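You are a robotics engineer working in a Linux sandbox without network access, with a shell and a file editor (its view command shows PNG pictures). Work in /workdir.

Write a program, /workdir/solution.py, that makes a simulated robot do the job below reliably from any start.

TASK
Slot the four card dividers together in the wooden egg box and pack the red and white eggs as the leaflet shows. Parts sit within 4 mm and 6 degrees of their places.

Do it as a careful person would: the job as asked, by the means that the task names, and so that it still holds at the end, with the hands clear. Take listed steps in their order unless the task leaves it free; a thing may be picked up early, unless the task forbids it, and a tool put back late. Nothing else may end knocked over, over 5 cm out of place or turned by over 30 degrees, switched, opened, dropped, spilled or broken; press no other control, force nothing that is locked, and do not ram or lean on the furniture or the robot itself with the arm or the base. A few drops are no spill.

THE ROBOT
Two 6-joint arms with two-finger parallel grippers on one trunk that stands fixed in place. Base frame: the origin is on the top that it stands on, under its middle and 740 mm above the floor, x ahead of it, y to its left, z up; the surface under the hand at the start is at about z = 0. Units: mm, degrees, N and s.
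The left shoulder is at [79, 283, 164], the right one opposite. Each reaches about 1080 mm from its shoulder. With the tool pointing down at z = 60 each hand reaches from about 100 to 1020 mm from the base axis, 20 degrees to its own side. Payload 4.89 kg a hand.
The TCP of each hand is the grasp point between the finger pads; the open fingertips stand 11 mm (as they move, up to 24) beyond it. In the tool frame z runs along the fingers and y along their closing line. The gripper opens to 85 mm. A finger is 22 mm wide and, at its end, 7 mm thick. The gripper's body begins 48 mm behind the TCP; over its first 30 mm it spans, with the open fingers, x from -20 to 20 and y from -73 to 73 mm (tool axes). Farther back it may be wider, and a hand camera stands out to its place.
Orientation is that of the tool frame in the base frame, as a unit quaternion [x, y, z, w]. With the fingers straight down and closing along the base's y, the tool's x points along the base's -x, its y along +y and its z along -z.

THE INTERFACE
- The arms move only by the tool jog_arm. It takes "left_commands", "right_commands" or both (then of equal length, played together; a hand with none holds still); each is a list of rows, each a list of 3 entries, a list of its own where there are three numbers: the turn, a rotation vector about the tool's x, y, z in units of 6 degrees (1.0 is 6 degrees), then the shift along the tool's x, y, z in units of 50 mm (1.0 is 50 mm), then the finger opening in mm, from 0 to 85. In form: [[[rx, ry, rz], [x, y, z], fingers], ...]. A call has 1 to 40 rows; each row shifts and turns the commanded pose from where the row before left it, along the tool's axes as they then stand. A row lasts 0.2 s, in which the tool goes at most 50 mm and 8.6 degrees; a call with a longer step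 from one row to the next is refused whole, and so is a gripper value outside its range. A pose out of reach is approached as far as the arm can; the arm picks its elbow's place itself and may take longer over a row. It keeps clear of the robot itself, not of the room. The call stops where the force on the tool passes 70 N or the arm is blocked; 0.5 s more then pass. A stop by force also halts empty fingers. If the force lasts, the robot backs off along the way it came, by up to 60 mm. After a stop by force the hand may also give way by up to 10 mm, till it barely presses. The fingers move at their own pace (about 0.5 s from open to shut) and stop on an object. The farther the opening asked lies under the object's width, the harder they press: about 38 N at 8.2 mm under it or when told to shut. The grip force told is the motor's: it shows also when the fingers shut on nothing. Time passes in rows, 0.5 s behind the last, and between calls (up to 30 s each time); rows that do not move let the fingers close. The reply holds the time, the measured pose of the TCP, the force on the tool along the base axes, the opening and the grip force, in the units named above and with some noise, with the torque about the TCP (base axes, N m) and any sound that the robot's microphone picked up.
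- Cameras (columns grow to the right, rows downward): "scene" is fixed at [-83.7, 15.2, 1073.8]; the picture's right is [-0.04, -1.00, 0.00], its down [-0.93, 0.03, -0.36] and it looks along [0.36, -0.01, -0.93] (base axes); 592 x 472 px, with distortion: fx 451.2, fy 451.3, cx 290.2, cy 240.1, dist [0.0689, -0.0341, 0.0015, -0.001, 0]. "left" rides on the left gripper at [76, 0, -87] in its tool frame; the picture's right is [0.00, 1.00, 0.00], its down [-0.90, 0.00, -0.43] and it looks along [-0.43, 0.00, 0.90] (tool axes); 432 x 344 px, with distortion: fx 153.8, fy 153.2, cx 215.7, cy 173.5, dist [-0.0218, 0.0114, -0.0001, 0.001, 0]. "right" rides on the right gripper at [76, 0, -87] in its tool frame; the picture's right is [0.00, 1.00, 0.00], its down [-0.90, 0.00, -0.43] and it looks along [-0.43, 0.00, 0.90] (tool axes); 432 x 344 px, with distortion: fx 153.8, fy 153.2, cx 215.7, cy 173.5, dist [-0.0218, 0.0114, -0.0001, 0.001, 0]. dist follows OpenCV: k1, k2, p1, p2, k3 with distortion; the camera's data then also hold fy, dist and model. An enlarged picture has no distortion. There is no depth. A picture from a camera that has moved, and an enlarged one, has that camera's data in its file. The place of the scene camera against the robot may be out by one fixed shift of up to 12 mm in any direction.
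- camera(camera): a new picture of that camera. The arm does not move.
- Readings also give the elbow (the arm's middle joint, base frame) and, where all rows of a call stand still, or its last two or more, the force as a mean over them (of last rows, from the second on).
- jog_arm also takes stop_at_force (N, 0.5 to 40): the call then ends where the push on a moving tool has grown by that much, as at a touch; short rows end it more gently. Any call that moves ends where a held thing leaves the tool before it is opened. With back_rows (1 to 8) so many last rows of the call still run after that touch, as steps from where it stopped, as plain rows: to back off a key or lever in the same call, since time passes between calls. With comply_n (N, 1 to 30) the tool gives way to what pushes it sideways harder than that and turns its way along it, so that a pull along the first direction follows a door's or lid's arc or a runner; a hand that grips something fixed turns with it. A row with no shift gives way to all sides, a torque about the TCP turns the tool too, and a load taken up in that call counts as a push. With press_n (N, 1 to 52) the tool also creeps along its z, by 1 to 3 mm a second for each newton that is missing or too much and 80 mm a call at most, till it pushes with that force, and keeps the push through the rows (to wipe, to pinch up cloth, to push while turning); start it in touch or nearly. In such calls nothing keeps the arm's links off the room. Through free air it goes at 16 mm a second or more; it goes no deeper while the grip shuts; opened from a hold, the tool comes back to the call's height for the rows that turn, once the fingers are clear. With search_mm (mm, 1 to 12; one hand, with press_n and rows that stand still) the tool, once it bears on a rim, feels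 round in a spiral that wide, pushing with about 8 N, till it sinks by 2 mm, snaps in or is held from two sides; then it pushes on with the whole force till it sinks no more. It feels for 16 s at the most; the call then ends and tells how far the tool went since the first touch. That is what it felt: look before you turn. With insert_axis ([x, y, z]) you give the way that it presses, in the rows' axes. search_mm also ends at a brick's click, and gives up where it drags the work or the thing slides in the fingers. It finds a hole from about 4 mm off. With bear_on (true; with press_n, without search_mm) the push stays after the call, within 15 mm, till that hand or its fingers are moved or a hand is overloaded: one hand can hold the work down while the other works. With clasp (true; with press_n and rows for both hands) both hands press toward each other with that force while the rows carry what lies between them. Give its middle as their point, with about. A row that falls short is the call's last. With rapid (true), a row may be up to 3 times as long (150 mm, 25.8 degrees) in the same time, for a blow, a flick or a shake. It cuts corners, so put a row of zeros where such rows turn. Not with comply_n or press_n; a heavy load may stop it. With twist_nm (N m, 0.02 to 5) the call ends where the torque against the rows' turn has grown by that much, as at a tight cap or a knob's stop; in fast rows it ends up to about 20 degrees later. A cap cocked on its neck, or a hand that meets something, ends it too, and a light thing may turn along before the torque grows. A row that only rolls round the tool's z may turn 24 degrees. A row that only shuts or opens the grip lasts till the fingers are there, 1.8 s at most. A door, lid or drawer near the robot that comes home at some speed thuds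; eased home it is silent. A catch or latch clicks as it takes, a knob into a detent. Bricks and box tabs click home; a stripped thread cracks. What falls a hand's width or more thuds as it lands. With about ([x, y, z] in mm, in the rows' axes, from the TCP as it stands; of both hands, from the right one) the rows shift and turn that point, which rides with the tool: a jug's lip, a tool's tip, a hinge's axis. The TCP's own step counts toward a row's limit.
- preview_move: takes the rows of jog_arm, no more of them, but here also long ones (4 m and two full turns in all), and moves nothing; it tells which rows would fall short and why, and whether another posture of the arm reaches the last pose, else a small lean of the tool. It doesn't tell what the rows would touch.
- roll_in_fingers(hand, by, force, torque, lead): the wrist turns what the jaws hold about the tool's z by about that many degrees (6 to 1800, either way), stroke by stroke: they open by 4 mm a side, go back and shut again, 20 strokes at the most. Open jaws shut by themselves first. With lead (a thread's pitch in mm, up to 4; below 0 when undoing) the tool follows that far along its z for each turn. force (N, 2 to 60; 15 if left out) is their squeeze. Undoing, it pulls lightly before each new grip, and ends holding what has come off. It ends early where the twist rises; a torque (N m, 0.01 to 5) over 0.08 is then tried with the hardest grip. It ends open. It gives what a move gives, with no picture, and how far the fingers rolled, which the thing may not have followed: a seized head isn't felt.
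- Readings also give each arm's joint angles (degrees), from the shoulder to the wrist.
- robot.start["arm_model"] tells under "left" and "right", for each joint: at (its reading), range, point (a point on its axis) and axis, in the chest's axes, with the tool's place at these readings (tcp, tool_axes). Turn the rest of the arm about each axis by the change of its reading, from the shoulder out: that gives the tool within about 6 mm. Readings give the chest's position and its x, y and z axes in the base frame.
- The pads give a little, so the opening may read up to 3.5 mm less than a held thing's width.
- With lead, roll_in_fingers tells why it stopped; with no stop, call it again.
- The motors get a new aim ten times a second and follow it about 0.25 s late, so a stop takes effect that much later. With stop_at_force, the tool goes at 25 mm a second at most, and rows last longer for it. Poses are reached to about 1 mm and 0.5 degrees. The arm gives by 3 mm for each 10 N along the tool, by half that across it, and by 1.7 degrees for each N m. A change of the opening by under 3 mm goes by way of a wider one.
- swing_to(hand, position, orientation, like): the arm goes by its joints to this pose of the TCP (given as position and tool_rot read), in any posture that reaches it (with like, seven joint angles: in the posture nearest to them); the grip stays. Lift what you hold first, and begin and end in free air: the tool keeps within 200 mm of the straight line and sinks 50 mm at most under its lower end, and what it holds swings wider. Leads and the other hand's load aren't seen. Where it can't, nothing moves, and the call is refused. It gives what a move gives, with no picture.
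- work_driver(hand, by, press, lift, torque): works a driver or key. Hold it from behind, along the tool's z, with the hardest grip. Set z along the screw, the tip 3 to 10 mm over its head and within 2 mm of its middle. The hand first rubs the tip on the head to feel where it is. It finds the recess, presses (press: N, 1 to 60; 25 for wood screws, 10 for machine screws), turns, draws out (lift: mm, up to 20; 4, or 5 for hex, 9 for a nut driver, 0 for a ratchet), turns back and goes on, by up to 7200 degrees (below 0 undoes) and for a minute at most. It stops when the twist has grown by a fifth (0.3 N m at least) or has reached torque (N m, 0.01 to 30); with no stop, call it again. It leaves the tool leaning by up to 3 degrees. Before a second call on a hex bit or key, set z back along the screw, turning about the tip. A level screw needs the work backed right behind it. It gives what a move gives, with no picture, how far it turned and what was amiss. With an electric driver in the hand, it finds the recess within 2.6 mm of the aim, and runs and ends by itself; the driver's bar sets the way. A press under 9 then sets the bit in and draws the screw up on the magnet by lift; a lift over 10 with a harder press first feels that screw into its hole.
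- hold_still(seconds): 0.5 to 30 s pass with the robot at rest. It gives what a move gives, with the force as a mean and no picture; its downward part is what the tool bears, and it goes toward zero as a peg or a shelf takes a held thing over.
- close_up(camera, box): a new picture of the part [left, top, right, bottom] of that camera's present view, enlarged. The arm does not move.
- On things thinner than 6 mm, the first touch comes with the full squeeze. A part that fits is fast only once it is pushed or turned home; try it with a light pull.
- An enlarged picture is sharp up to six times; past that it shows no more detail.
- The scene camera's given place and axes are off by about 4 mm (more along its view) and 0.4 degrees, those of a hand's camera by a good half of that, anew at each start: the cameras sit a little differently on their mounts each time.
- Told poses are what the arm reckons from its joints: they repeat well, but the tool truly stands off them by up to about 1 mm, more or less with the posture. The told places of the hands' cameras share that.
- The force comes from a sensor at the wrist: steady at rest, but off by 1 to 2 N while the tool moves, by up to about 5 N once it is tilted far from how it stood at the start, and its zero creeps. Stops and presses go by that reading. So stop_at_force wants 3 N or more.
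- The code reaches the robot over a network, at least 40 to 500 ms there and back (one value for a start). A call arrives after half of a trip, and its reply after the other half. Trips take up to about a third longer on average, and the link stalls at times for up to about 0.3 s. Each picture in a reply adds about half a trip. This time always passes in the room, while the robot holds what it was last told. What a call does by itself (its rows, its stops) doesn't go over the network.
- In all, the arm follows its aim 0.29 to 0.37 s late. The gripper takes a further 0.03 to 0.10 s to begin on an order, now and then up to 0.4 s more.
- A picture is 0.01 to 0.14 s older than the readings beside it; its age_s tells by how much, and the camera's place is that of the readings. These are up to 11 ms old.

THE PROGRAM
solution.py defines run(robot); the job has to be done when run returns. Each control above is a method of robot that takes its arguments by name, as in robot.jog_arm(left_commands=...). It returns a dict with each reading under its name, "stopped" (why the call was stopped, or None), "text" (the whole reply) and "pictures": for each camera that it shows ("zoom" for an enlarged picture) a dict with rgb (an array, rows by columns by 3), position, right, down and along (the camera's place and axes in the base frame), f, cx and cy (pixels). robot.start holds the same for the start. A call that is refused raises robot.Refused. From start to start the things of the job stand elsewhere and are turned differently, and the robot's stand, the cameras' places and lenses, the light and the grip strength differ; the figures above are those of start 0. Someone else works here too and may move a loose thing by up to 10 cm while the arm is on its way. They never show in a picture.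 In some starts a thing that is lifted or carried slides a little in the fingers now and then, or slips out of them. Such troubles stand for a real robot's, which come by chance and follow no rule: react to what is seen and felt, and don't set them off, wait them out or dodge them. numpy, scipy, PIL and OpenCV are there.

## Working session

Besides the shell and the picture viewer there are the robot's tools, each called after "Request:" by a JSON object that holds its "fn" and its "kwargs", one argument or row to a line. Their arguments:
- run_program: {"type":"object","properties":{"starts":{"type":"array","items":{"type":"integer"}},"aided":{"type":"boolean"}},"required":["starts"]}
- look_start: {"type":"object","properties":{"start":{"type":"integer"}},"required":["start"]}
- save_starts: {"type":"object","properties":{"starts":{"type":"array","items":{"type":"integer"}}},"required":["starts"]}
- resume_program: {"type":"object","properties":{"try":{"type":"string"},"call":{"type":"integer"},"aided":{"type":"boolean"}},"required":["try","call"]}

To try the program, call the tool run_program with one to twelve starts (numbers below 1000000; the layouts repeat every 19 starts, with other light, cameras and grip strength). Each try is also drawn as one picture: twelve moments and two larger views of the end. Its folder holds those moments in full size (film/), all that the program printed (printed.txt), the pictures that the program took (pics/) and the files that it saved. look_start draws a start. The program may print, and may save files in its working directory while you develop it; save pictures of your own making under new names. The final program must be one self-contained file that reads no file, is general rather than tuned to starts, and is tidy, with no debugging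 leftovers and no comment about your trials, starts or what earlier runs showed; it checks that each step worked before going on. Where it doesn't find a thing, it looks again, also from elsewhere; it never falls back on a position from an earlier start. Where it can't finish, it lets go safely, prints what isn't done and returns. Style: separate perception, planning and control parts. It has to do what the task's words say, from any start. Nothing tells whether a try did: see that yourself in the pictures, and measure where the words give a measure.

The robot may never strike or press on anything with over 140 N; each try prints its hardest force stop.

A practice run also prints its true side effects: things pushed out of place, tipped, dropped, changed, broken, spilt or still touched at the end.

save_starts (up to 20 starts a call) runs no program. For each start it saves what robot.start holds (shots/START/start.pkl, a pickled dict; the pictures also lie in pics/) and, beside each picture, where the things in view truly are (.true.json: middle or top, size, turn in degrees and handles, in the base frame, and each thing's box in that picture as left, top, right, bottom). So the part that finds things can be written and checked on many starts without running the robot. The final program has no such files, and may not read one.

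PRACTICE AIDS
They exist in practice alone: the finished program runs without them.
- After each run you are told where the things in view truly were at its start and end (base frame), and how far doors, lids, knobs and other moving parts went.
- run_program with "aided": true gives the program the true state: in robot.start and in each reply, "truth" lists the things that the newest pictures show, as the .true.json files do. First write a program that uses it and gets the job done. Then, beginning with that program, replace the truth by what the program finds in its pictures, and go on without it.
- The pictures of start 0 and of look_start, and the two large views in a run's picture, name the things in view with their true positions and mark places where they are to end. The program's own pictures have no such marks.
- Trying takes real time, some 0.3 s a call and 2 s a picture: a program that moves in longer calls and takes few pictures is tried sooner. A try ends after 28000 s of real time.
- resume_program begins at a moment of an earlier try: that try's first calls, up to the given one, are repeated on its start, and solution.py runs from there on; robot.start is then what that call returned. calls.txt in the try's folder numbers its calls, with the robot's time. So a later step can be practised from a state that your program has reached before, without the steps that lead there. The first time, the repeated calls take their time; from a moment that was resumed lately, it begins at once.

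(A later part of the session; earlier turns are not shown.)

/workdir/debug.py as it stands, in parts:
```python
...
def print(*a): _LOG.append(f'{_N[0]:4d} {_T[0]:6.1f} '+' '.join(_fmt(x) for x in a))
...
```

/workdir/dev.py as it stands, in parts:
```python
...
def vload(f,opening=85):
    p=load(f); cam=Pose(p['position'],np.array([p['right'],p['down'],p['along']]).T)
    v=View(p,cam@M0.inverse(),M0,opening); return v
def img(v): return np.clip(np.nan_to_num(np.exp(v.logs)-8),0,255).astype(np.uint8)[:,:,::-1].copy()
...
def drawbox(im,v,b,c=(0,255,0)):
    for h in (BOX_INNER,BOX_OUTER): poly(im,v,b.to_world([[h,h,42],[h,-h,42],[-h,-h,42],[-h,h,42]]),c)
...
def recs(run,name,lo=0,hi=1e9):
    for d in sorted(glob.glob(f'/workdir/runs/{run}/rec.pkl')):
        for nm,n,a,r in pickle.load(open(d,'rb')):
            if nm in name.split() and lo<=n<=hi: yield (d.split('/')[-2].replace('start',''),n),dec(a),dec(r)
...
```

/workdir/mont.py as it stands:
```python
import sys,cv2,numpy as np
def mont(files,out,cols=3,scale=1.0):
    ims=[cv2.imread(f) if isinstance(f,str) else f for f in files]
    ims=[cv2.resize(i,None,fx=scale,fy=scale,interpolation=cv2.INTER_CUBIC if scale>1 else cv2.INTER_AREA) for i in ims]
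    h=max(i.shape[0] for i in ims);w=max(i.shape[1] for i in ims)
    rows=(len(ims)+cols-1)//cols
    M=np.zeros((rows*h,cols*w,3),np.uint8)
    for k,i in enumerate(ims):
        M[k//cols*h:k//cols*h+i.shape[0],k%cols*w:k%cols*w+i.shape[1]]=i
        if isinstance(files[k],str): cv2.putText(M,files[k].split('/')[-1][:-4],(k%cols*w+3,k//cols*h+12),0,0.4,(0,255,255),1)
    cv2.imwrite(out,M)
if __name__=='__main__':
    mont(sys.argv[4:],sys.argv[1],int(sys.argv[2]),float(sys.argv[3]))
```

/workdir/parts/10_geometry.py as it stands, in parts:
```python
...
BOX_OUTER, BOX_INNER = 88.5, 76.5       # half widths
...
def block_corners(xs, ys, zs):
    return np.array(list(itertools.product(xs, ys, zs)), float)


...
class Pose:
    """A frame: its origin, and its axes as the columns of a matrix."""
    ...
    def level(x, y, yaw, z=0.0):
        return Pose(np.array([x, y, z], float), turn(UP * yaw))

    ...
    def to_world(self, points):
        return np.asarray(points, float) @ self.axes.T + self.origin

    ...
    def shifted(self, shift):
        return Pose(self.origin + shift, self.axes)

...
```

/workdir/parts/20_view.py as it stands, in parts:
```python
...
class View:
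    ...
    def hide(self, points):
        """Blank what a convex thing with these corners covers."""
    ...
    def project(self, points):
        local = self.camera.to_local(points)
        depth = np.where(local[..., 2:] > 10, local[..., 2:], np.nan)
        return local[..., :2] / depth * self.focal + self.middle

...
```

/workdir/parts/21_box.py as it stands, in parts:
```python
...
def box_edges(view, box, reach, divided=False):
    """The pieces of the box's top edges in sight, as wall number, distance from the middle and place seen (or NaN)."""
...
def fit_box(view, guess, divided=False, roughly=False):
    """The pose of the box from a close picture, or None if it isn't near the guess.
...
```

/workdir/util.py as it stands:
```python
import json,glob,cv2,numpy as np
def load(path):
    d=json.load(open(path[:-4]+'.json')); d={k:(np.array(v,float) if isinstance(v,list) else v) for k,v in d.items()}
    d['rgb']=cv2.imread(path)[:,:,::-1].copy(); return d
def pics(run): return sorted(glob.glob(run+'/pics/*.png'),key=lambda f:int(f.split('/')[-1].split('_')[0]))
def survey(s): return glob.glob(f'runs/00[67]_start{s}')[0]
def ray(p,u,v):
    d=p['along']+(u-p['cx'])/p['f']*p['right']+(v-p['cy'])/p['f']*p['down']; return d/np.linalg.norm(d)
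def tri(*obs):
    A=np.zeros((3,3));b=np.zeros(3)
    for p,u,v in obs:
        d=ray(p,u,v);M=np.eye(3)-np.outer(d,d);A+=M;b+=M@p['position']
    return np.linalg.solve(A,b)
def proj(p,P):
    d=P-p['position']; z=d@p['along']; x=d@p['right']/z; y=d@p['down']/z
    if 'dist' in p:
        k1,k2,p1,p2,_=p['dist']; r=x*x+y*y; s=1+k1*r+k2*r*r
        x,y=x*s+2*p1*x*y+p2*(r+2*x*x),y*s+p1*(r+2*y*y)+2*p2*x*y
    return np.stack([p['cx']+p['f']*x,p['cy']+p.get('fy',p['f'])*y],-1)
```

```bash
cd /workdir && ls runs/025_start2001/pics | sed -n 1,200p | tr '\n' ' '; echo; sed -n 80,96p runs/025_start2001/calls.txt; for f in $(ls runs/025_start2001/pics/*.json | sed -n 20,60p); do python3 - $f <<'E'
import json,sys
d=json.load(open(sys.argv[1])); print(sys.argv[1].split('/')[-1], [round(x,1) for x in d['position']], [round(x,3) for x in d['right']], round(d['f']), round(d['cx']), round(d['cy']))
E
done
```

```text
000_left.json 000_left.png 000_right.json 000_right.png 000_scene.json 000_scene.png 006_right.json 006_right.png 009_left.json 009_left.png 010_zoom.json 010_zoom.png 012_zoom.json 012_zoom.png 015_zoom.json 015_zoom.png 019_zoom.json 019_zoom.png 022_zoom.json 022_zoom.png 026_zoom.json 026_zoom.png 029_zoom.json 029_zoom.png 035_zoom.json 035_zoom.png 039_zoom.json 039_zoom.png 043_zoom.json 043_zoom.png 046_zoom.json 046_zoom.png 050_zoom.json 050_zoom.png 053_right.json 053_right.png 054_zoom.json 054_zoom.png 055_zoom.json 055_zoom.png 056_zoom.json 056_zoom.png 057_zoom.json 057_zoom.png 059_zoom.json 059_zoom.png 060_zoom.json 060_zoom.png 061_zoom.json 061_zoom.png 062_zoom.json 062_zoom.png 063_zoom.json 063_zoom.png 064_zoom.json 064_zoom.png 065_zoom.json 065_zoom.png 066_zoom.json 066_zoom.png 070_left.json 070_left.png 071_zoom.json 071_zoom.png 072_zoom.json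 072_zoom.png 073_zoom.json 073_zoom.png 074_zoom.json 074_zoom.png 075_zoom.json 075_zoom.png 076_zoom.json 076_zoom.png 077_zoom.json 077_zoom.png 078_zoom.json 078_zoom.png 079_zoom.json 079_zoom.png 080_zoom.json 080_zoom.png 081_zoom.json 081_zoom.png 082_zoom.json 082_zoom.png 086_zoom.json 086_zoom.png 087_zoom.json 087_zoom.png 088_zoom.json 088_zoom.png 089_zoom.json 089_zoom.png 093_zoom.json 093_zoom.png 103_zoom.json 103_zoom.png 104_zoom.json 104_zoom.png 108_zoom.json 108_zoom.png 113_zoom.json 113_zoom.png 118_zoom.json 118_zoom.png 123_zoom.json 123_zoom.png 127_zoom.json 127_zoom.png 132_zoom.json 132_zoom.png 137_zoom.json 137_zoom.png 141_zoom.json 141_zoom.png 146_zoom.json 146_zoom.png 150_zoom.json 150_zoom.png 155_zoom.json 155_zoom.png 156_zoom.json 156_zoom.png 166_zoom.json 166_zoom.png 169_right.json 169_right.png 170_zoom.json 170_zoom.png 171_zoom.json 171_zoom.png 172_zoom.json 172_zoom.png 176_zoom.json 176_zoom.png 185_zoom.json 185_zoom.png 186_zoom.json 186_zoom.png 195_zoom.json 195_zoom.png 199_zoom.json 199_zoom.png 208_zoom.json 208_zoom.png 209_zoom.json 209_zoom.png 218_zoom.json 218_zoom.png 221_zoom.json 221_zoom.png 230_zoom.json 230_zoom.png 231_zoom.json 231_zoom.png 240_zoom.json 240_zoom.png 246_zoom.json 246_zoom.png 254_zoom.json 254_zoom.png 255_zoom.json 255_zoom.png 261_zoom.json 261_zoom.png 264_zoom.json 264_zoom.png 273_zoom.json 273_zoom.png 274_zoom.json 274_zoom.png 280_zoom.json 280_zoom.png 283_zoom.json 283_zoom.png 292_zoom.json 292_zoom.png 293_zoom.json 293_zoom.png 298_zoom.json 298_zoom.png 302_zoom.json 302_zoom.png 311_zoom.json 311_zoom.png 316_zoom.json 316_zoom.png 319_zoom.json 319_zoom.png 328_zoom.json 328_zoom.png 329_zoom.json 329_zoom.png 334_zoom.json 334_zoom.png 338_zoom.json 338_zoom.png 347_zoom.json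 347_zoom.png 
80 77.6 s jog_arm
81 77.7 s close_up
82 78.9 s jog_arm
83 81.8 s jog_arm
84 82.9 s jog_arm
85 83.9 s jog_arm
86 85.6 s jog_arm
87 85.9 s preview_move
88 90.4 s jog_arm
89 90.5 s close_up
90 90.7 s close_up
91 92.0 s jog_arm
92 93.6 s jog_arm
93 95.3 s jog_arm
94 95.4 s close_up
95 96.5 s jog_arm
96 98.1 s jog_arm
055_zoom.json [265.4, -170.8, 527.2] [-0.004, 1.0, 0.003] 914 -145 1044
056_zoom.json [265.4, -170.8, 527.2] [-0.004, 1.0, 0.003] 912 29 525
057_zoom.json [265.4, -170.8, 527.2] [-0.004, 1.0, 0.003] 913 107 1044
059_zoom.json [265.4, -170.8, 527.2] [-0.004, 1.0, 0.003] 912 323 1042
060_zoom.json [265.4, -170.8, 527.2] [-0.004, 1.0, 0.003] 912 419 1024
061_zoom.json [265.4, -170.8, 527.2] [-0.004, 1.0, 0.003] 892 607 509
062_zoom.json [265.4, -170.8, 527.2] [-0.004, 1.0, 0.003] 919 106 304
063_zoom.json [265.4, -170.8, 527.2] [-0.004, 1.0, 0.003] 918 340 274
064_zoom.json [265.4, -170.8, 527.2] [-0.004, 1.0, 0.003] 894 356 527
065_zoom.json [265.4, -170.8, 527.2] [-0.004, 1.0, 0.003] 908 471 542
066_zoom.json [265.4, -170.8, 527.2] [-0.004, 1.0, 0.003] 904 494 701
070_left.json [262.8, 200.1, 526.9] [0.001, 1.0, -0.003] 154 216 174
071_zoom.json [262.8, 200.1, 526.9] [0.001, 1.0, -0.003] 908 1270 1007
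072_zoom.json [262.9, 200.1, 526.9] [0.001, 1.0, -0.003] 891 1263 508
073_zoom.json [262.9, 200.1, 526.9] [0.001, 1.0, -0.003] 904 772 309
074_zoom.json [262.9, 200.1, 526.9] [0.001, 1.0, -0.003] 905 976 279
075_zoom.json [262.9, 200.1, 526.9] [0.001, 1.0, -0.003] 905 922 536
076_zoom.json [262.9, 200.1, 526.9] [0.001, 1.0, -0.003] 910 1058 538
077_zoom.json [262.9, 200.1, 526.9] [0.001, 1.0, -0.003] 907 1125 703
078_zoom.json [262.9, 200.1, 526.9] [0.001, 1.0, -0.003] 904 1232 700
079_zoom.json [262.9, 200.1, 526.9] [0.001, 1.0, -0.003] 908 1168 543
080_zoom.json [262.9, 200.1, 526.9] [0.001, 1.0, -0.003] 909 980 705
081_zoom.json [262.9, 200.1, 526.9] [0.001, 1.0, -0.003] 904 880 422
082_zoom.json [262.9, 200.1, 526.9] [0.001, 1.0, -0.003] 906 995 423
086_zoom.json [211.2, 297.7, 257.0] [0.499, 0.867, -0.003] 399 271 415
087_zoom.json [211.2, 297.7, 257.0] [0.499, 0.867, -0.002] 512 145 200
088_zoom.json [211.2, 297.7, 257.1] [0.499, 0.867, -0.002] 456 229 353
089_zoom.json [211.3, 297.7, 257.1] [0.499, 0.867, -0.002] 485 184 277
093_zoom.json [272.7, 350.7, 188.6] [1.0, 0.001, -0.005] 309 217 211
103_zoom.json [410.4, 83.3, 188.8] [-0.134, -0.991, 0.005] 249 166 208
104_zoom.json [410.4, 83.4, 188.9] [-0.134, -0.991, 0.004] 443 220 449
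108_zoom.json [411.1, 77.1, 182.0] [-0.139, -0.99, 0.002] 443 220 449
113_zoom.json [411.7, 76.6, 182.2] [-0.139, -0.99, 0.001] 443 220 449
118_zoom.json [410.3, 77.5, 182.0] [-0.139, -0.99, 0.001] 443 220 449
123_zoom.json [410.1, 78.1, 182.7] [-0.131, -0.991, -0.006] 448 220 450
127_zoom.json [411.1, 76.2, 182.0] [-0.139, -0.99, 0.001] 448 220 450
132_zoom.json [410.7, 78.2, 182.4] [-0.122, -0.993, 0.001] 448 220 450
137_zoom.json [410.6, 77.0, 182.0] [-0.148, -0.989, 0.002] 448 220 450
141_zoom.json [411.6, 76.1, 182.4] [-0.139, -0.99, -0.006] 443 220 449
146_zoom.json [409.1, 78.3, 182.0] [-0.13, -0.992, 0.001] 443 220 449
150_zoom.json [410.9, 79.5, 182.0] [-0.139, -0.99, 0.001] 443 220 449
```

```bash
cd /workdir && cat parts/21_box.py; cat dev.py | head -80
```

```text
# =============================================================================
# Perception: the box, and the hand cameras' mounts measured on it
# =============================================================================

EDGE_PIECES = np.outer([-1, 1], [6.0, 17.0, 35.0, 46.0, 57.0, 68.0]).ravel()     # along a wall, clear of the grooves


def search_box(view, around, reach):
    """The rough place of the box: where four bright, wood-coloured ridges form its rim."""
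    step = 2.5
    steps = np.arange(-reach - 100, reach + 100, step)
    points = grid(steps, steps, BOX_RIM)
    wood = coolness(view.table_colour())
    middle = (BOX_OUTER + BOX_INNER) / 2 / step
    best_score, best = 0.3, None
    for yaw in np.arange(-45.0, 45.0, 2.0):
        frame = Pose.level(around[0], around[1], yaw)
        logs = view.sample(frame.to_world(points))
        light = logs[..., 0] + logs[..., 1]
        wooden = coolness(logs) < wood + 0.2
        walls = []
        for axis, sign in itertools.product((0, 1), (1, -1)):
            inner = shifted(light, -sign, axis) - shifted(light, -4 * sign, axis)
            outer = shifted(light, sign, axis) - shifted(light, 4 * sign, axis)
            ridge = np.nan_to_num(np.clip(inner / 0.3, -1, 1) * 0.6 + np.clip(outer / 0.3, 0, 1) * 0.4) * wooden
            walls.append(shifted(along_mean(ridge, 2 * BOX_INNER / step, 1 - axis), sign * middle, axis))
        score = (np.mean(walls, axis=0) + np.min(walls, axis=0)) / 2
        place = np.unravel_index(score.argmax(), score.shape)
        if score[place] > best_score:
            best_score, best = score[place], Pose.level(*frame.to_world(points[place])[:2], yaw)
    return best


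def along_grain(view, box):
    """The box's frame with x along the grain of its empty floor."""
    steps = np.arange(-48.0, 48.1, 3.0)
    floor = coolness(view.sample(box.to_world(grid(steps, steps, BOX_FLOOR))))
    stripes = [np.nansum(np.abs(np.diff(seen_mean(floor, axis)[::4]))) for axis in (0, 1)]
    return box if stripes[0] > stripes[1] else box @ Pose.level(0, 0, -90)


def edge_slopes(view, frame, edge, offsets):
    """For each piece of a wall's or divider's top edge, how much the picture looks like that edge at these offsets."""
    step = offsets[1] - offsets[0]
    alongs = (EDGE_PIECES[:, None] + np.linspace(-5.5, 5.5, 23)).ravel()
    logs = view.sample(frame.to_world(grid(edge + offsets, alongs, BOX_RIM))).reshape(len(offsets), -1, 23, 3)
    logs = seen_mean(logs, 2, 0.8)
    colours = np.exp(logs - seen_mean(logs, 0, 0.1))
    blur = max(0.3, 0.7 * view.pixel_size(frame.origin)) / step
    slopes = ndimage.gaussian_filter1d(colours, blur, axis=0, order=1, truncate=2.5).T / step
    if edge < BOX_INNER:
        return 0.5 * np.sign(edge - GROOVE_OFFSET) * (slopes[0] - slopes[2])
    brighter = slopes[:2].mean(axis=0)
    if edge == BOX_OUTER:
        return np.maximum(-brighter, 0.4 * brighter)
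    card_beyond = shifted(coolness(logs), 1.5 / step, 0).T > seen_mean(coolness(logs).ravel(), 0, 0.0) + 0.25
    return brighter * ~card_beyond


def box_edges(view, box, reach, divided=False):
    """The pieces of the box's top edges in sight, as wall number, distance from the middle and place seen (or NaN)."""
    step = 0.2
    offsets = np.arange(-reach - 5, reach + 5, step)
    frames = [box @ Pose.level(0, 0, 90 * wall) for wall in range(4)]
    pieces, slopes = [], []
    for wall, frame in enumerate(frames):
        far_side = np.sign(GROOVE_OFFSET - frame.to_local(view.camera.origin)[0]) * CARD_THICKNESS / 2
        for edge in [BOX_INNER, BOX_OUTER] + divided * [GROOVE_OFFSET + far_side]:
            pieces += [(wall, edge, along) for along in EDGE_PIECES]
            slopes += list(edge_slopes(view, frame, edge, offsets))
    walls, edges, alongs = np.array(pieces).T
    votes = np.tanh(np.fmax(slopes, 0) / 0.15) * np.where(edges == BOX_OUTER, 0.5, 1.0)[:, None]
    signs = np.where(walls < 2, 1, -1)

    shifts = np.arange(-reach, reach, step)
    best_score, expected = -1.0, None
    for twist, growth in itertools.product(np.linspace(-0.04, 0.04, 21), np.linspace(-0.06, 0.06, 21)):
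        moves = signs[:, None] * shifts + (growth * edges - twist * alongs)[:, None]
        indices = np.clip(np.round((moves - offsets[0]) / step).astype(int), 0, len(offsets) - 1)
        gains = np.take_along_axis(votes, indices, axis=1)
        totals = np.array([gains[walls % 2 == pair].sum(axis=0) for pair in (0, 1)])
        if totals.max(axis=1).sum() > best_score:
            best_score = totals.max(axis=1).sum()
            expected = indices[np.arange(len(walls)), totals.argmax(axis=1)[walls.astype(int) % 2]]

    found = []
    for (wall, edge, along), slope, index in zip(pieces, slopes, expected):
        low = max(index - 6, 0)
        if np.isfinite(slope[low:index + 7]).all():
            peak = low + int(slope[low:index + 7].argmax())
            plain = abs(peak - index) < 6 and slope[peak] > (0.035 if edge == BOX_OUTER else 0.09)
            offset = offsets[0] + step * peak_place(slope, peak) if plain else np.nan
            found.append([wall, edge, *frames[wall].to_world([edge + offset, along, BOX_RIM])])
    return np.array(found).reshape(-1, 5)


def edge_misfit(edges, view, camera, box):
    """How far the places seen lie off the box's edges if the picture was taken from this camera pose."""
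    sight = view.camera.to_local(edges[:, 2:]) @ camera.axes.T
    points = box.to_local(camera.origin + sight * (box.origin[2] + BOX_RIM - camera.origin[2]) / sight[:, 2:])
    angles = edges[:, 0] * np.pi / 2
    return np.nan_to_num(points[:, 0] * np.cos(angles) + points[:, 1] * np.sin(angles) - edges[:, 1], nan=1.5)


def fit_box(view, guess, divided=False, roughly=False):
    """The pose of the box from a close picture, or None if it isn't near the guess.

    It is fitted only roughly as long as the camera's mount hasn't been measured.
    """
    edges = box_edges(view, guess, 16.0, divided)
    height_play = 3.0 if roughly else 0.5

    def residuals(values):
        return np.append(edge_misfit(edges, view, view.camera, Pose.level(*values)), 0.4 * values[3] / height_play)

    fit = least_squares(residuals, [*guess.origin[:2], guess.yaw, 0.0])
    fit = least_squares(residuals, fit.x, loss="cauchy", f_scale=0.3)
    play = np.where(edges[:, 1] < BOX_INNER, GROOVE_HALF_WIDTH - CARD_THICKNESS / 2, 0.0)
    good = np.abs(fit.fun[:-1]) < np.minimum(0.35 + play + 0.4 * view.pixel_size(guess.origin) + roughly, 1.4)
    weights = np.where(edges[:, 1] == BOX_OUTER, 0.3, 1.0)
    ways = edges[:, 0].astype(int) % 2
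    agreeing, in_sight = np.bincount(ways, weights * good, 2), np.bincount(ways, weights, 2)
    parts = [(edges[:, 0] == wall) & ((play > 0) == divider) for wall in range(4) for divider in (False, True)]
    if not roughly and any((weights[part] == 1).sum() >= 6 and good[part].mean() < 0.25 for part in parts):
        return None
    return Pose.level(*fit.x) if (agreeing >= np.maximum(6, 0.55 * in_sight)).all() else None


def fit_mount(views, boxes, mount):
    """The camera's pose on the tool that makes pictures from several sides agree on one box."""
    edges = [box_edges(view, box, 1.0) for view, box in zip(views, boxes)]
    edges = [pieces[np.isfinite(pieces[:, 2])] for pieces in edges]

    def corrected(values):
        return mount @ Pose(values[:3], turn(values[3:6]))

    def residuals(values):
        box = Pose.level(*values[6:])
        misfits = [edge_misfit(e, view, view.tool @ corrected(values), box) for e, view in zip(edges, views)]
        return np.concatenate(misfits + [values[:3] * 0.1, values[3:6], values[9:] * 0.5])

    start = np.r_[np.zeros(6), np.mean([box.origin[:2] for box in boxes], axis=0), boxes[0].yaw, 0.0]
    fit = least_squares(residuals, start, loss="soft_l1", f_scale=0.3)
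    return corrected(fit.x), Pose.level(*fit.x[6:]), float(np.percentile(np.abs(fit.fun), 80))


import glob,time
for f in sorted(glob.glob('/workdir/parts/*.py')): exec(compile(open(f).read(),f,'exec'))
from util import load,pics,survey
from mont import mont
import json
np.set_printoptions(precision=2,suppress=True,linewidth=200)
_a=np.radians(25.4)
M0=Pose(CAMERA_IN_TOOL,np.array([[0,1,0],[-np.cos(_a),0,-np.sin(_a)],[-np.sin(_a),0,np.cos(_a)]]).T)
def vload(f,opening=85):
    p=load(f); cam=Pose(p['position'],np.array([p['right'],p['down'],p['along']]).T)
    v=View(p,cam@M0.inverse(),M0,opening); return v
def img(v): return np.clip(np.nan_to_num(np.exp(v.logs)-8),0,255).astype(np.uint8)[:,:,::-1].copy()
def poly(im,v,P,c=(0,255,0),closed=True):
    uv=v.project(P)
    if np.isfinite(uv).all(): cv2.polylines(im,[np.round(uv*16).astype(np.int32)],closed,c,1,cv2.LINE_AA,4)
def drawbox(im,v,b,c=(0,255,0)):
    for h in (BOX_INNER,BOX_OUTER): poly(im,v,b.to_world([[h,h,42],[h,-h,42],[-h,-h,42],[-h,h,42]]),c)
def drawegg(im,v,e,o=None,c=(0,255,0)):
    _,basis=_across_sight(v,e.centre); spokes=np.stack([np.cos(OUTLINE_ANGLES),np.sin(OUTLINE_ANGLES)],-1)@basis; r=np.full(60,24.)
    for _ in range(5): r-=Outline(v.camera.origin,unit(e.centre+spokes*r[:,None]-v.camera.origin),0,0).misfit(e.centre,e.axis)
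    poly(im,v,e.centre+spokes*r[:,None],c); poly(im,v,np.array([e.centre,e.centre+29*e.axis]),c)
    if o is not None:
        for uv in v.project(o.origin+o.rays*200): cv2.circle(im,tuple(np.round(uv).astype(int)),1,(255,0,0),-1)
import pickle,sys,os
exec(open('/workdir/debug.py').read().split('def _fmt(x):')[1].split('_memo={}')[0].join(['def _fmt(x):','']))
np.set_printoptions(precision=1,suppress=True,linewidth=200)
def P(*a): print(*map(_fmt,a))
def dec(x):
    if isinstance(x,(list,tuple)): return type(x)(map(dec,x))
    if isinstance(x,dict) and '_t' in x:
        t=x['_t']
        if t=='View':
            pic={**x['picture'],'rgb':cv2.imdecode(x['picture']['rgb'],-1)}; tool=dec(x['tool'])
            v=View(pic,tool,tool.inverse()@dec(x['camera']),x['opening']); v.logs[cv2.imdecode(x['mask'],-1)>0]=np.nan; v._n=x['n']; v.truth=x['truth']; v.raw=pic['rgb'][:,:,::-1].copy(); v.pic=pic; return v
        if t=='Patch': return Patch(cv2.imdecode(x['mask'],-1)>0)
        if t=='groove': return GROOVES[x['k']]
        return globals()[t](**{k:dec(v) for k,v in x.items() if k!='_t' and k in globals()[t].__dataclass_fields__})
    return x
def recs(run,name,lo=0,hi=1e9):
    for d in sorted(glob.glob(f'/workdir/runs/{run}/rec.pkl')):
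        for nm,n,a,r in pickle.load(open(d,'rb')):
            if nm in name.split() and lo<=n<=hi: yield (d.split('/')[-2].replace('start',''),n),dec(a),dec(r)
def label(im,t): cv2.putText(im,str(t),(3,16),0,0.55,(255,255,255),1,cv2.LINE_AA); return im
def true_egg(v,c):
    T=[t for t in (v.truth or []) if 'ed egg' in t['name'] and span(t['centre'],c)<25]
    return min(T,key=lambda t:span(t['centre'],c)) if T else None
def gaps(hand,pose,other,n=4):
    po=Posture(hand.side,[pose]); sp=replace(hand,load=None)._spheres(0.0); out=[]
    parts={nm:po.link_spheres([nm]) for nm in ["shoulder","upper arm","elbow","forearm","wrist 1","wrist 2","wrist 3"]}; parts['hand']=(po.carried(sp[:,:3]),sp[:,3])
    for nm,(p,r) in parts.items():
        d=(post_distance(p)-r)[0]; out.append((d.min(),nm+'-post@'+str(np.round(p[0,d.argmin()]).astype(int))))
        for o in other.posture.rods: out.append(((other.posture.distance(p,[o])-r).min(),nm+'-o.'+o))
        if nm[0] in 'wh':
            for o in ["foot","column","shoulder","upper arm"]+['forearm']*(nm=='hand'): out.append(((po.distance(p,[o])-r).min(),nm+'-'+o))
    return ' '.join(f'{n}:{d:.0f}' for d,n in sorted(out)[:n])
```

```bash
cd /workdir && cat parts/20_view.py
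```

```text
# =============================================================================
# Perception: pictures
# =============================================================================

WORK_X, WORK_Y = (-20.0, 720.0), (-720.0, 580.0)      # the part of the table that is searched


def coolness(logs):
    """Low on wood and cloth, middling on white and grey things, high on the cards."""
    return logs[..., 2] - logs[..., 0]


def redness(logs):
    """Near zero or below on everything but the red eggs."""
    return 0.6 * logs[..., 0] + 0.4 * logs[..., 2] - logs[..., 1]


def seen_mean(values, axis, least=0.5):
    """The mean of the samples that were seen; NaN where too few were."""
    seen = np.isfinite(values)
    mean = np.where(seen, values, 0).sum(axis=axis) / np.maximum(seen.sum(axis=axis), 1)
    return np.where(seen.mean(axis=axis) >= least, mean, np.nan)


def peak_place(values, index):
    """The place of a peak to a fraction of a sample."""
    if not 0 < index < len(values) - 1:
        return float(index)
    before, at, after = values[index - 1:index + 2]
    return index + float(np.clip(0.5 * (after - before) / max(2 * at - before - after, 1e-9), -0.5, 0.5))


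def disc(radius):
    return cv2.getStructuringElement(cv2.MORPH_ELLIPSE, (2 * int(radius) + 1,) * 2)


class View:
    """A picture of a hand camera as logarithms of its colours, with NaN where something hides the table."""

    def __init__(self, picture, tool, mount, opening):
        self.tool, self.camera = tool, tool @ mount
        self.focal = np.array([picture["f"], picture.get("fy", picture["f"])])
        self.middle = np.array([picture["cx"], picture["cy"]])
        rgb = np.asarray(picture["rgb"], np.float32)
        if picture.get("dist") is not None:
            matrix = np.array([[self.focal[0], 0, self.middle[0]], [0, self.focal[1], self.middle[1]], [0, 0, 1]])
            maps = cv2.initUndistortRectifyMap(matrix, np.asarray(picture["dist"], float), None, matrix,
                                               rgb.shape[1::-1], cv2.CV_32FC1)
            rgb = cv2.remap(rgb, *maps, cv2.INTER_LINEAR, borderMode=cv2.BORDER_REPLICATE)
        self.logs = np.log(cv2.GaussianBlur(rgb, (0, 0), 0.6) + 8)
        self._hide_hand(opening)

    def _hide_hand(self, opening):
        face, tip = opening / 2, fingertip_reach(opening)
        pad = block_corners([-13, 13], [face - 1.5, face + 16], [tip + 1.5, tip - 45])
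        linkage = np.concatenate([block_corners([-21, 21], [face - 2, face + 36], [tip - 39]),
                                  block_corners([-21, 21], [0, 76], [-90])])
        for side in ([1, 1, 1], [1, -1, 1]):
            self.hide(self.tool.to_world(pad * side))
            self.hide(self.tool.to_world(linkage * side))
        self.hide(self.tool.to_world(block_corners([-30, 30], [-40, 40], [-46, -90])))

    def hide(self, points):
        """Blank what a convex thing with these corners covers."""
        pixels = self.project(points).reshape(-1, 2)
        pixels = pixels[np.isfinite(pixels[:, 0])]
        if len(pixels) >= 3:
            mask = np.zeros(self.logs.shape[:2], np.uint8)
            cv2.fillConvexPoly(mask, cv2.convexHull(np.round(pixels).astype(np.int32)), 1)
            self.logs[mask > 0] = np.nan

    def hide_spheres(self, spheres, margin=0.0):
        """Blank what the convex hull of these spheres covers."""
        centres, radii = spheres[:, :3], spheres[:, 3] + margin
        sight = unit(centres - self.camera.origin)[:, None]
        across = unit(np.cross(sight, self.camera.axes[:, 1]))
        angles = np.linspace(0, 2 * np.pi, 20, endpoint=False)[:, None]
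        ring = np.cos(angles) * across + np.sin(angles) * np.cross(sight, across)
        self.hide(centres[:, None] + ring * np.reshape(radii, (-1, 1, 1)))

    def project(self, points):
        local = self.camera.to_local(points)
        depth = np.where(local[..., 2:] > 10, local[..., 2:], np.nan)
        return local[..., :2] / depth * self.focal + self.middle

    def sample(self, points):
        """The colours at a 2-D array of points."""
        pixels = np.nan_to_num(self.project(points), nan=-9).astype(np.float32)
        return cv2.remap(self.logs, pixels, None, cv2.INTER_LINEAR, borderValue=(np.nan,) * 3)

    def share_seen(self, centre, half_width):
        """How much of a level square round this point is in sight."""
        steps = np.linspace(-half_width, half_width, 7)
        return float(np.isfinite(self.sample(grid(steps, steps) + centre)).mean())

    def onto_height(self, points, height):
        """Slide points along their lines of sight to this height."""
        sight = points - self.camera.origin
        return self.camera.origin + sight * (height - self.camera.origin[2]) / sight[..., 2:]

    def pixel_size(self, point):
        return float(self.camera.to_local(point)[2] / self.focal[0])

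    def table_colour(self):
        points = grid(np.arange(60.0, 520.0, 8.0), np.arange(*WORK_Y, 8.0))
        return np.nanmedian(self.sample(points), axis=(0, 1))


def along_mean(image, length, axis):
    return ndimage.uniform_filter1d(image, int(length) // 2 * 2 + 1, axis=axis, mode="constant")


def shifted(image, steps, axis):
    """The image read so many samples farther along an axis."""
    return np.roll(image, -int(round(steps)), axis=axis)
```

View /workdir/runs/025_start2001/pics/103_zoom.png

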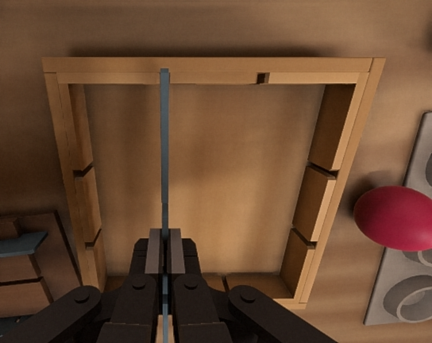

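```bash
cd /workdir && cat > tmp/b103.py <<'E'
from dev import *
ims=[]
for n in ('103','155'):
    v=vload(f'runs/025_start2001/pics/{n}_zoom.png',3)
    g=Pose.level(*v.tool.to_world([0,26,0])[:2], np.degrees(np.arctan2(v.tool.axes[1,0],v.tool.axes[0,0])))
    v.hide(v.tool.to_world(block_corners([-84,84],[-4,4],[10,39])))
    print(n,g.origin,g.yaw)
    im=img(v); 
    for dx,dy in [(0,0),(0.1,0.1),(0.5,0.5),(-1,1),(1,-1),(2,2),(-2,-2)]:
        b=fit_box(v,g.shifted(np.array([dx,dy,0])))
        print('  ',None if b is None else (b.origin,b.yaw))
    if b is not None: drawbox(im,v,b)
    e=box_edges(v,g,16.0)
    for w,ed,*p in e:
        if np.isfinite(p[0]): cv2.circle(im,tuple(np.round(v.project(np.array(p))).astype(int)),2,(255,0,0) if ed==BOX_INNER else (0,0,255),-1)
    ims.append(cv2.resize(im,None,fx=1.8,fy=1.8))
cv2.imwrite('tmp/o.png',np.hstack(ims))
E
PYTHONPATH=. python3 tmp/b103.py; grep -n "^BOX_\|^GROOVE" parts/*.py
```

```text
parts/10_geometry.py:23:BOX_OUTER, BOX_INNER = 88.5, 76.5       # half widths
parts/10_geometry.py:24:BOX_FLOOR, BOX_RIM = 14.0, 42.0         # heights
parts/10_geometry.py:25:GROOVE_OFFSET, GROOVE_HALF_WIDTH = 26.0, 2.0
parts/10_geometry.py:222:GROOVES = [Pose.level(0, 0, yaw, BOX_RIM) @ Pose.level(0, side * GROOVE_OFFSET, 0)Traceback (most recent call last):
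  File "/workdir/tmp/b103.py", line 1, in <module>
    from dev import *
  File "/workdir/dev.py", line 2, in <module>
    for f in sorted(glob.glob('/workdir/parts/*.py')): exec(compile(open(f).read(),f,'exec'))
                                                       ~~~~^^^^^^^^^^^^^^^^^^^^^^^^^^^^^^^^^^
  File "/workdir/parts/10_geometry.py", line 10, in <module>
    import cv2
ModuleNotFoundError: No module named 'cv2'
```

View /workdir/tmp/o.png

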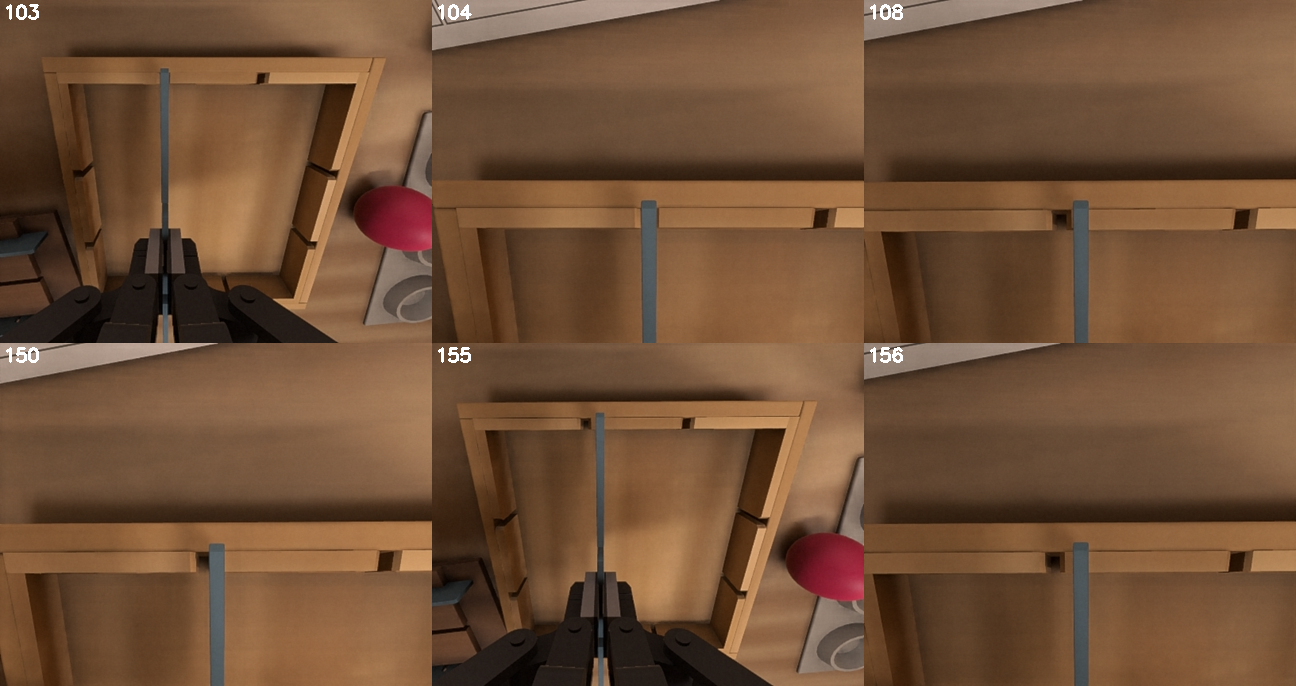

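```bash
cd /workdir && python3 - < tmp/b103.py
```

```text
103 [331.6  67.3   0. ] -7.704245146015319
   (array([333.8,  62.8,  -8.4]), -7.69696631517325)
   (array([333.8,  62.8,  -8.4]), -7.698417473897498)
   (array([333.8,  62.8,  -8.4]), -7.7149453703651885)
   (array([333.8,  62.8,  -8.4]), -7.684985867575109)
   (array([333.8,  62.7,  -8.4]), -7.682141410742246)
   (array([333.8,  62.7,  -8.4]), -7.676398407576446)
   (array([333.9,  62.7,  -8.4]), -7.6768316651246815)
155 [331.6  60.    0. ] -7.9914636853082905
   (array([334.2,  68.4,  -0.5]), -7.71065383273556)
   (array([334.2,  68.4,  -0.5]), -7.710535025528862)
   (array([334.2,  68.4,  -0.5]), -7.708019923383536)
   (array([334.2,  68.4,  -0.5]), -7.709434216212218)
   (array([334.2,  68.4,  -0.5]), -7.711854404869174)
   (array([334.2,  68.4,  -0.5]), -7.6952512306092675)
   (array([334.2,  68.4,  -0.5]), -7.706862980042504)
```

View /workdir/tmp/o.png

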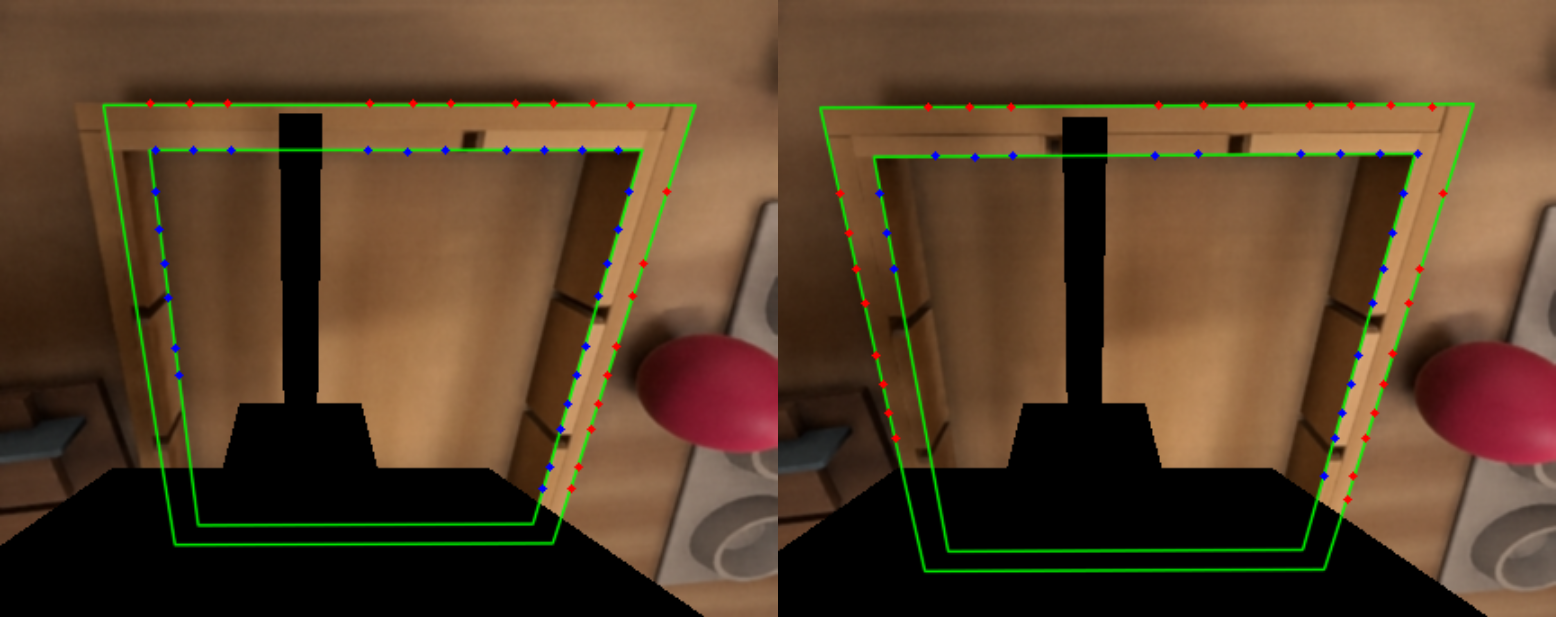

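```bash
cd /workdir; cat debug.py | grep -n "fit_box" ; python3 - <<'E'
from dev import *
import pickle
out=[]
for run in ('021_*','022_*','023_*','024_*','026_*'):
    for k,a,r in recs(run,'fit_box'):
        out.append((k,a,r))
print(len(out), len(out[0][1]), [type(x) for x in out[0][1]])
from collections import Counter
print(Counter(len(a) for k,a,r in out))
for rough in (True,False):
    sel=[(k,a,r) for k,a,r in out if (len(a)==2)==rough]
    z=np.array([r.origin[2] for k,a,r in sel if r is not None])
    print(rough,len(sel),len(z),np.percentile(z,[0,0.2,1,5,50,95,99,99.8,100]))
    for k,a,r in sel:
        if r is not None and abs(r.origin[2])>(9 if rough else 2.2): print(k,r.origin,a[1].origin,a[0].camera.origin[2])
E
```

```text
42:for _n,_s in dict(search_box=[],fit_box=[],fit_mount=[2],find_leaflet=[],read_plan=None,find_clutter=None,spot_eggs=None,spot_cards=None,fit_card=[1],notch_contrast=[],held_card=[1],held_egg=[1],measure_egg=[1,2],next_card_transfer=[],next_egg_transfer=[],card_rise=[],egg_release=None,card_release=None,spot_fallen_card=[2],measure_fallen_card=[],refit_fallen_card=[1],card_drag=[],stands_upright=[],table_release=[]).items(): _spy(_n,_s)bash:  9751 Killed                     python3 - <<'E'
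from dev import *
import pickle
out=[]
for run in ('021_*','022_*','023_*','024_*','026_*'):
    for k,a,r in recs(run,'fit_box'):
        out.append((k,a,r))
print(len(out), len(out[0][1]), [type(x) for x in out[0][1]])
from collections import Counter
print(Counter(len(a) for k,a,r in out))
for rough in (True,False):
    sel=[(k,a,r) for k,a,r in out if (len(a)==2)==rough]
    z=np.array([r.origin[2] for k,a,r in sel if r is not None])
    print(rough,len(sel),len(z),np.percentile(z,[0,0.2,1,5,50,95,99,99.8,100]))
    for k,a,r in sel:
        if r is not None and abs(r.origin[2])>(9 if rough else 2.2): print(k,r.origin,a[1].origin,a[0].camera.origin[2])
E
```

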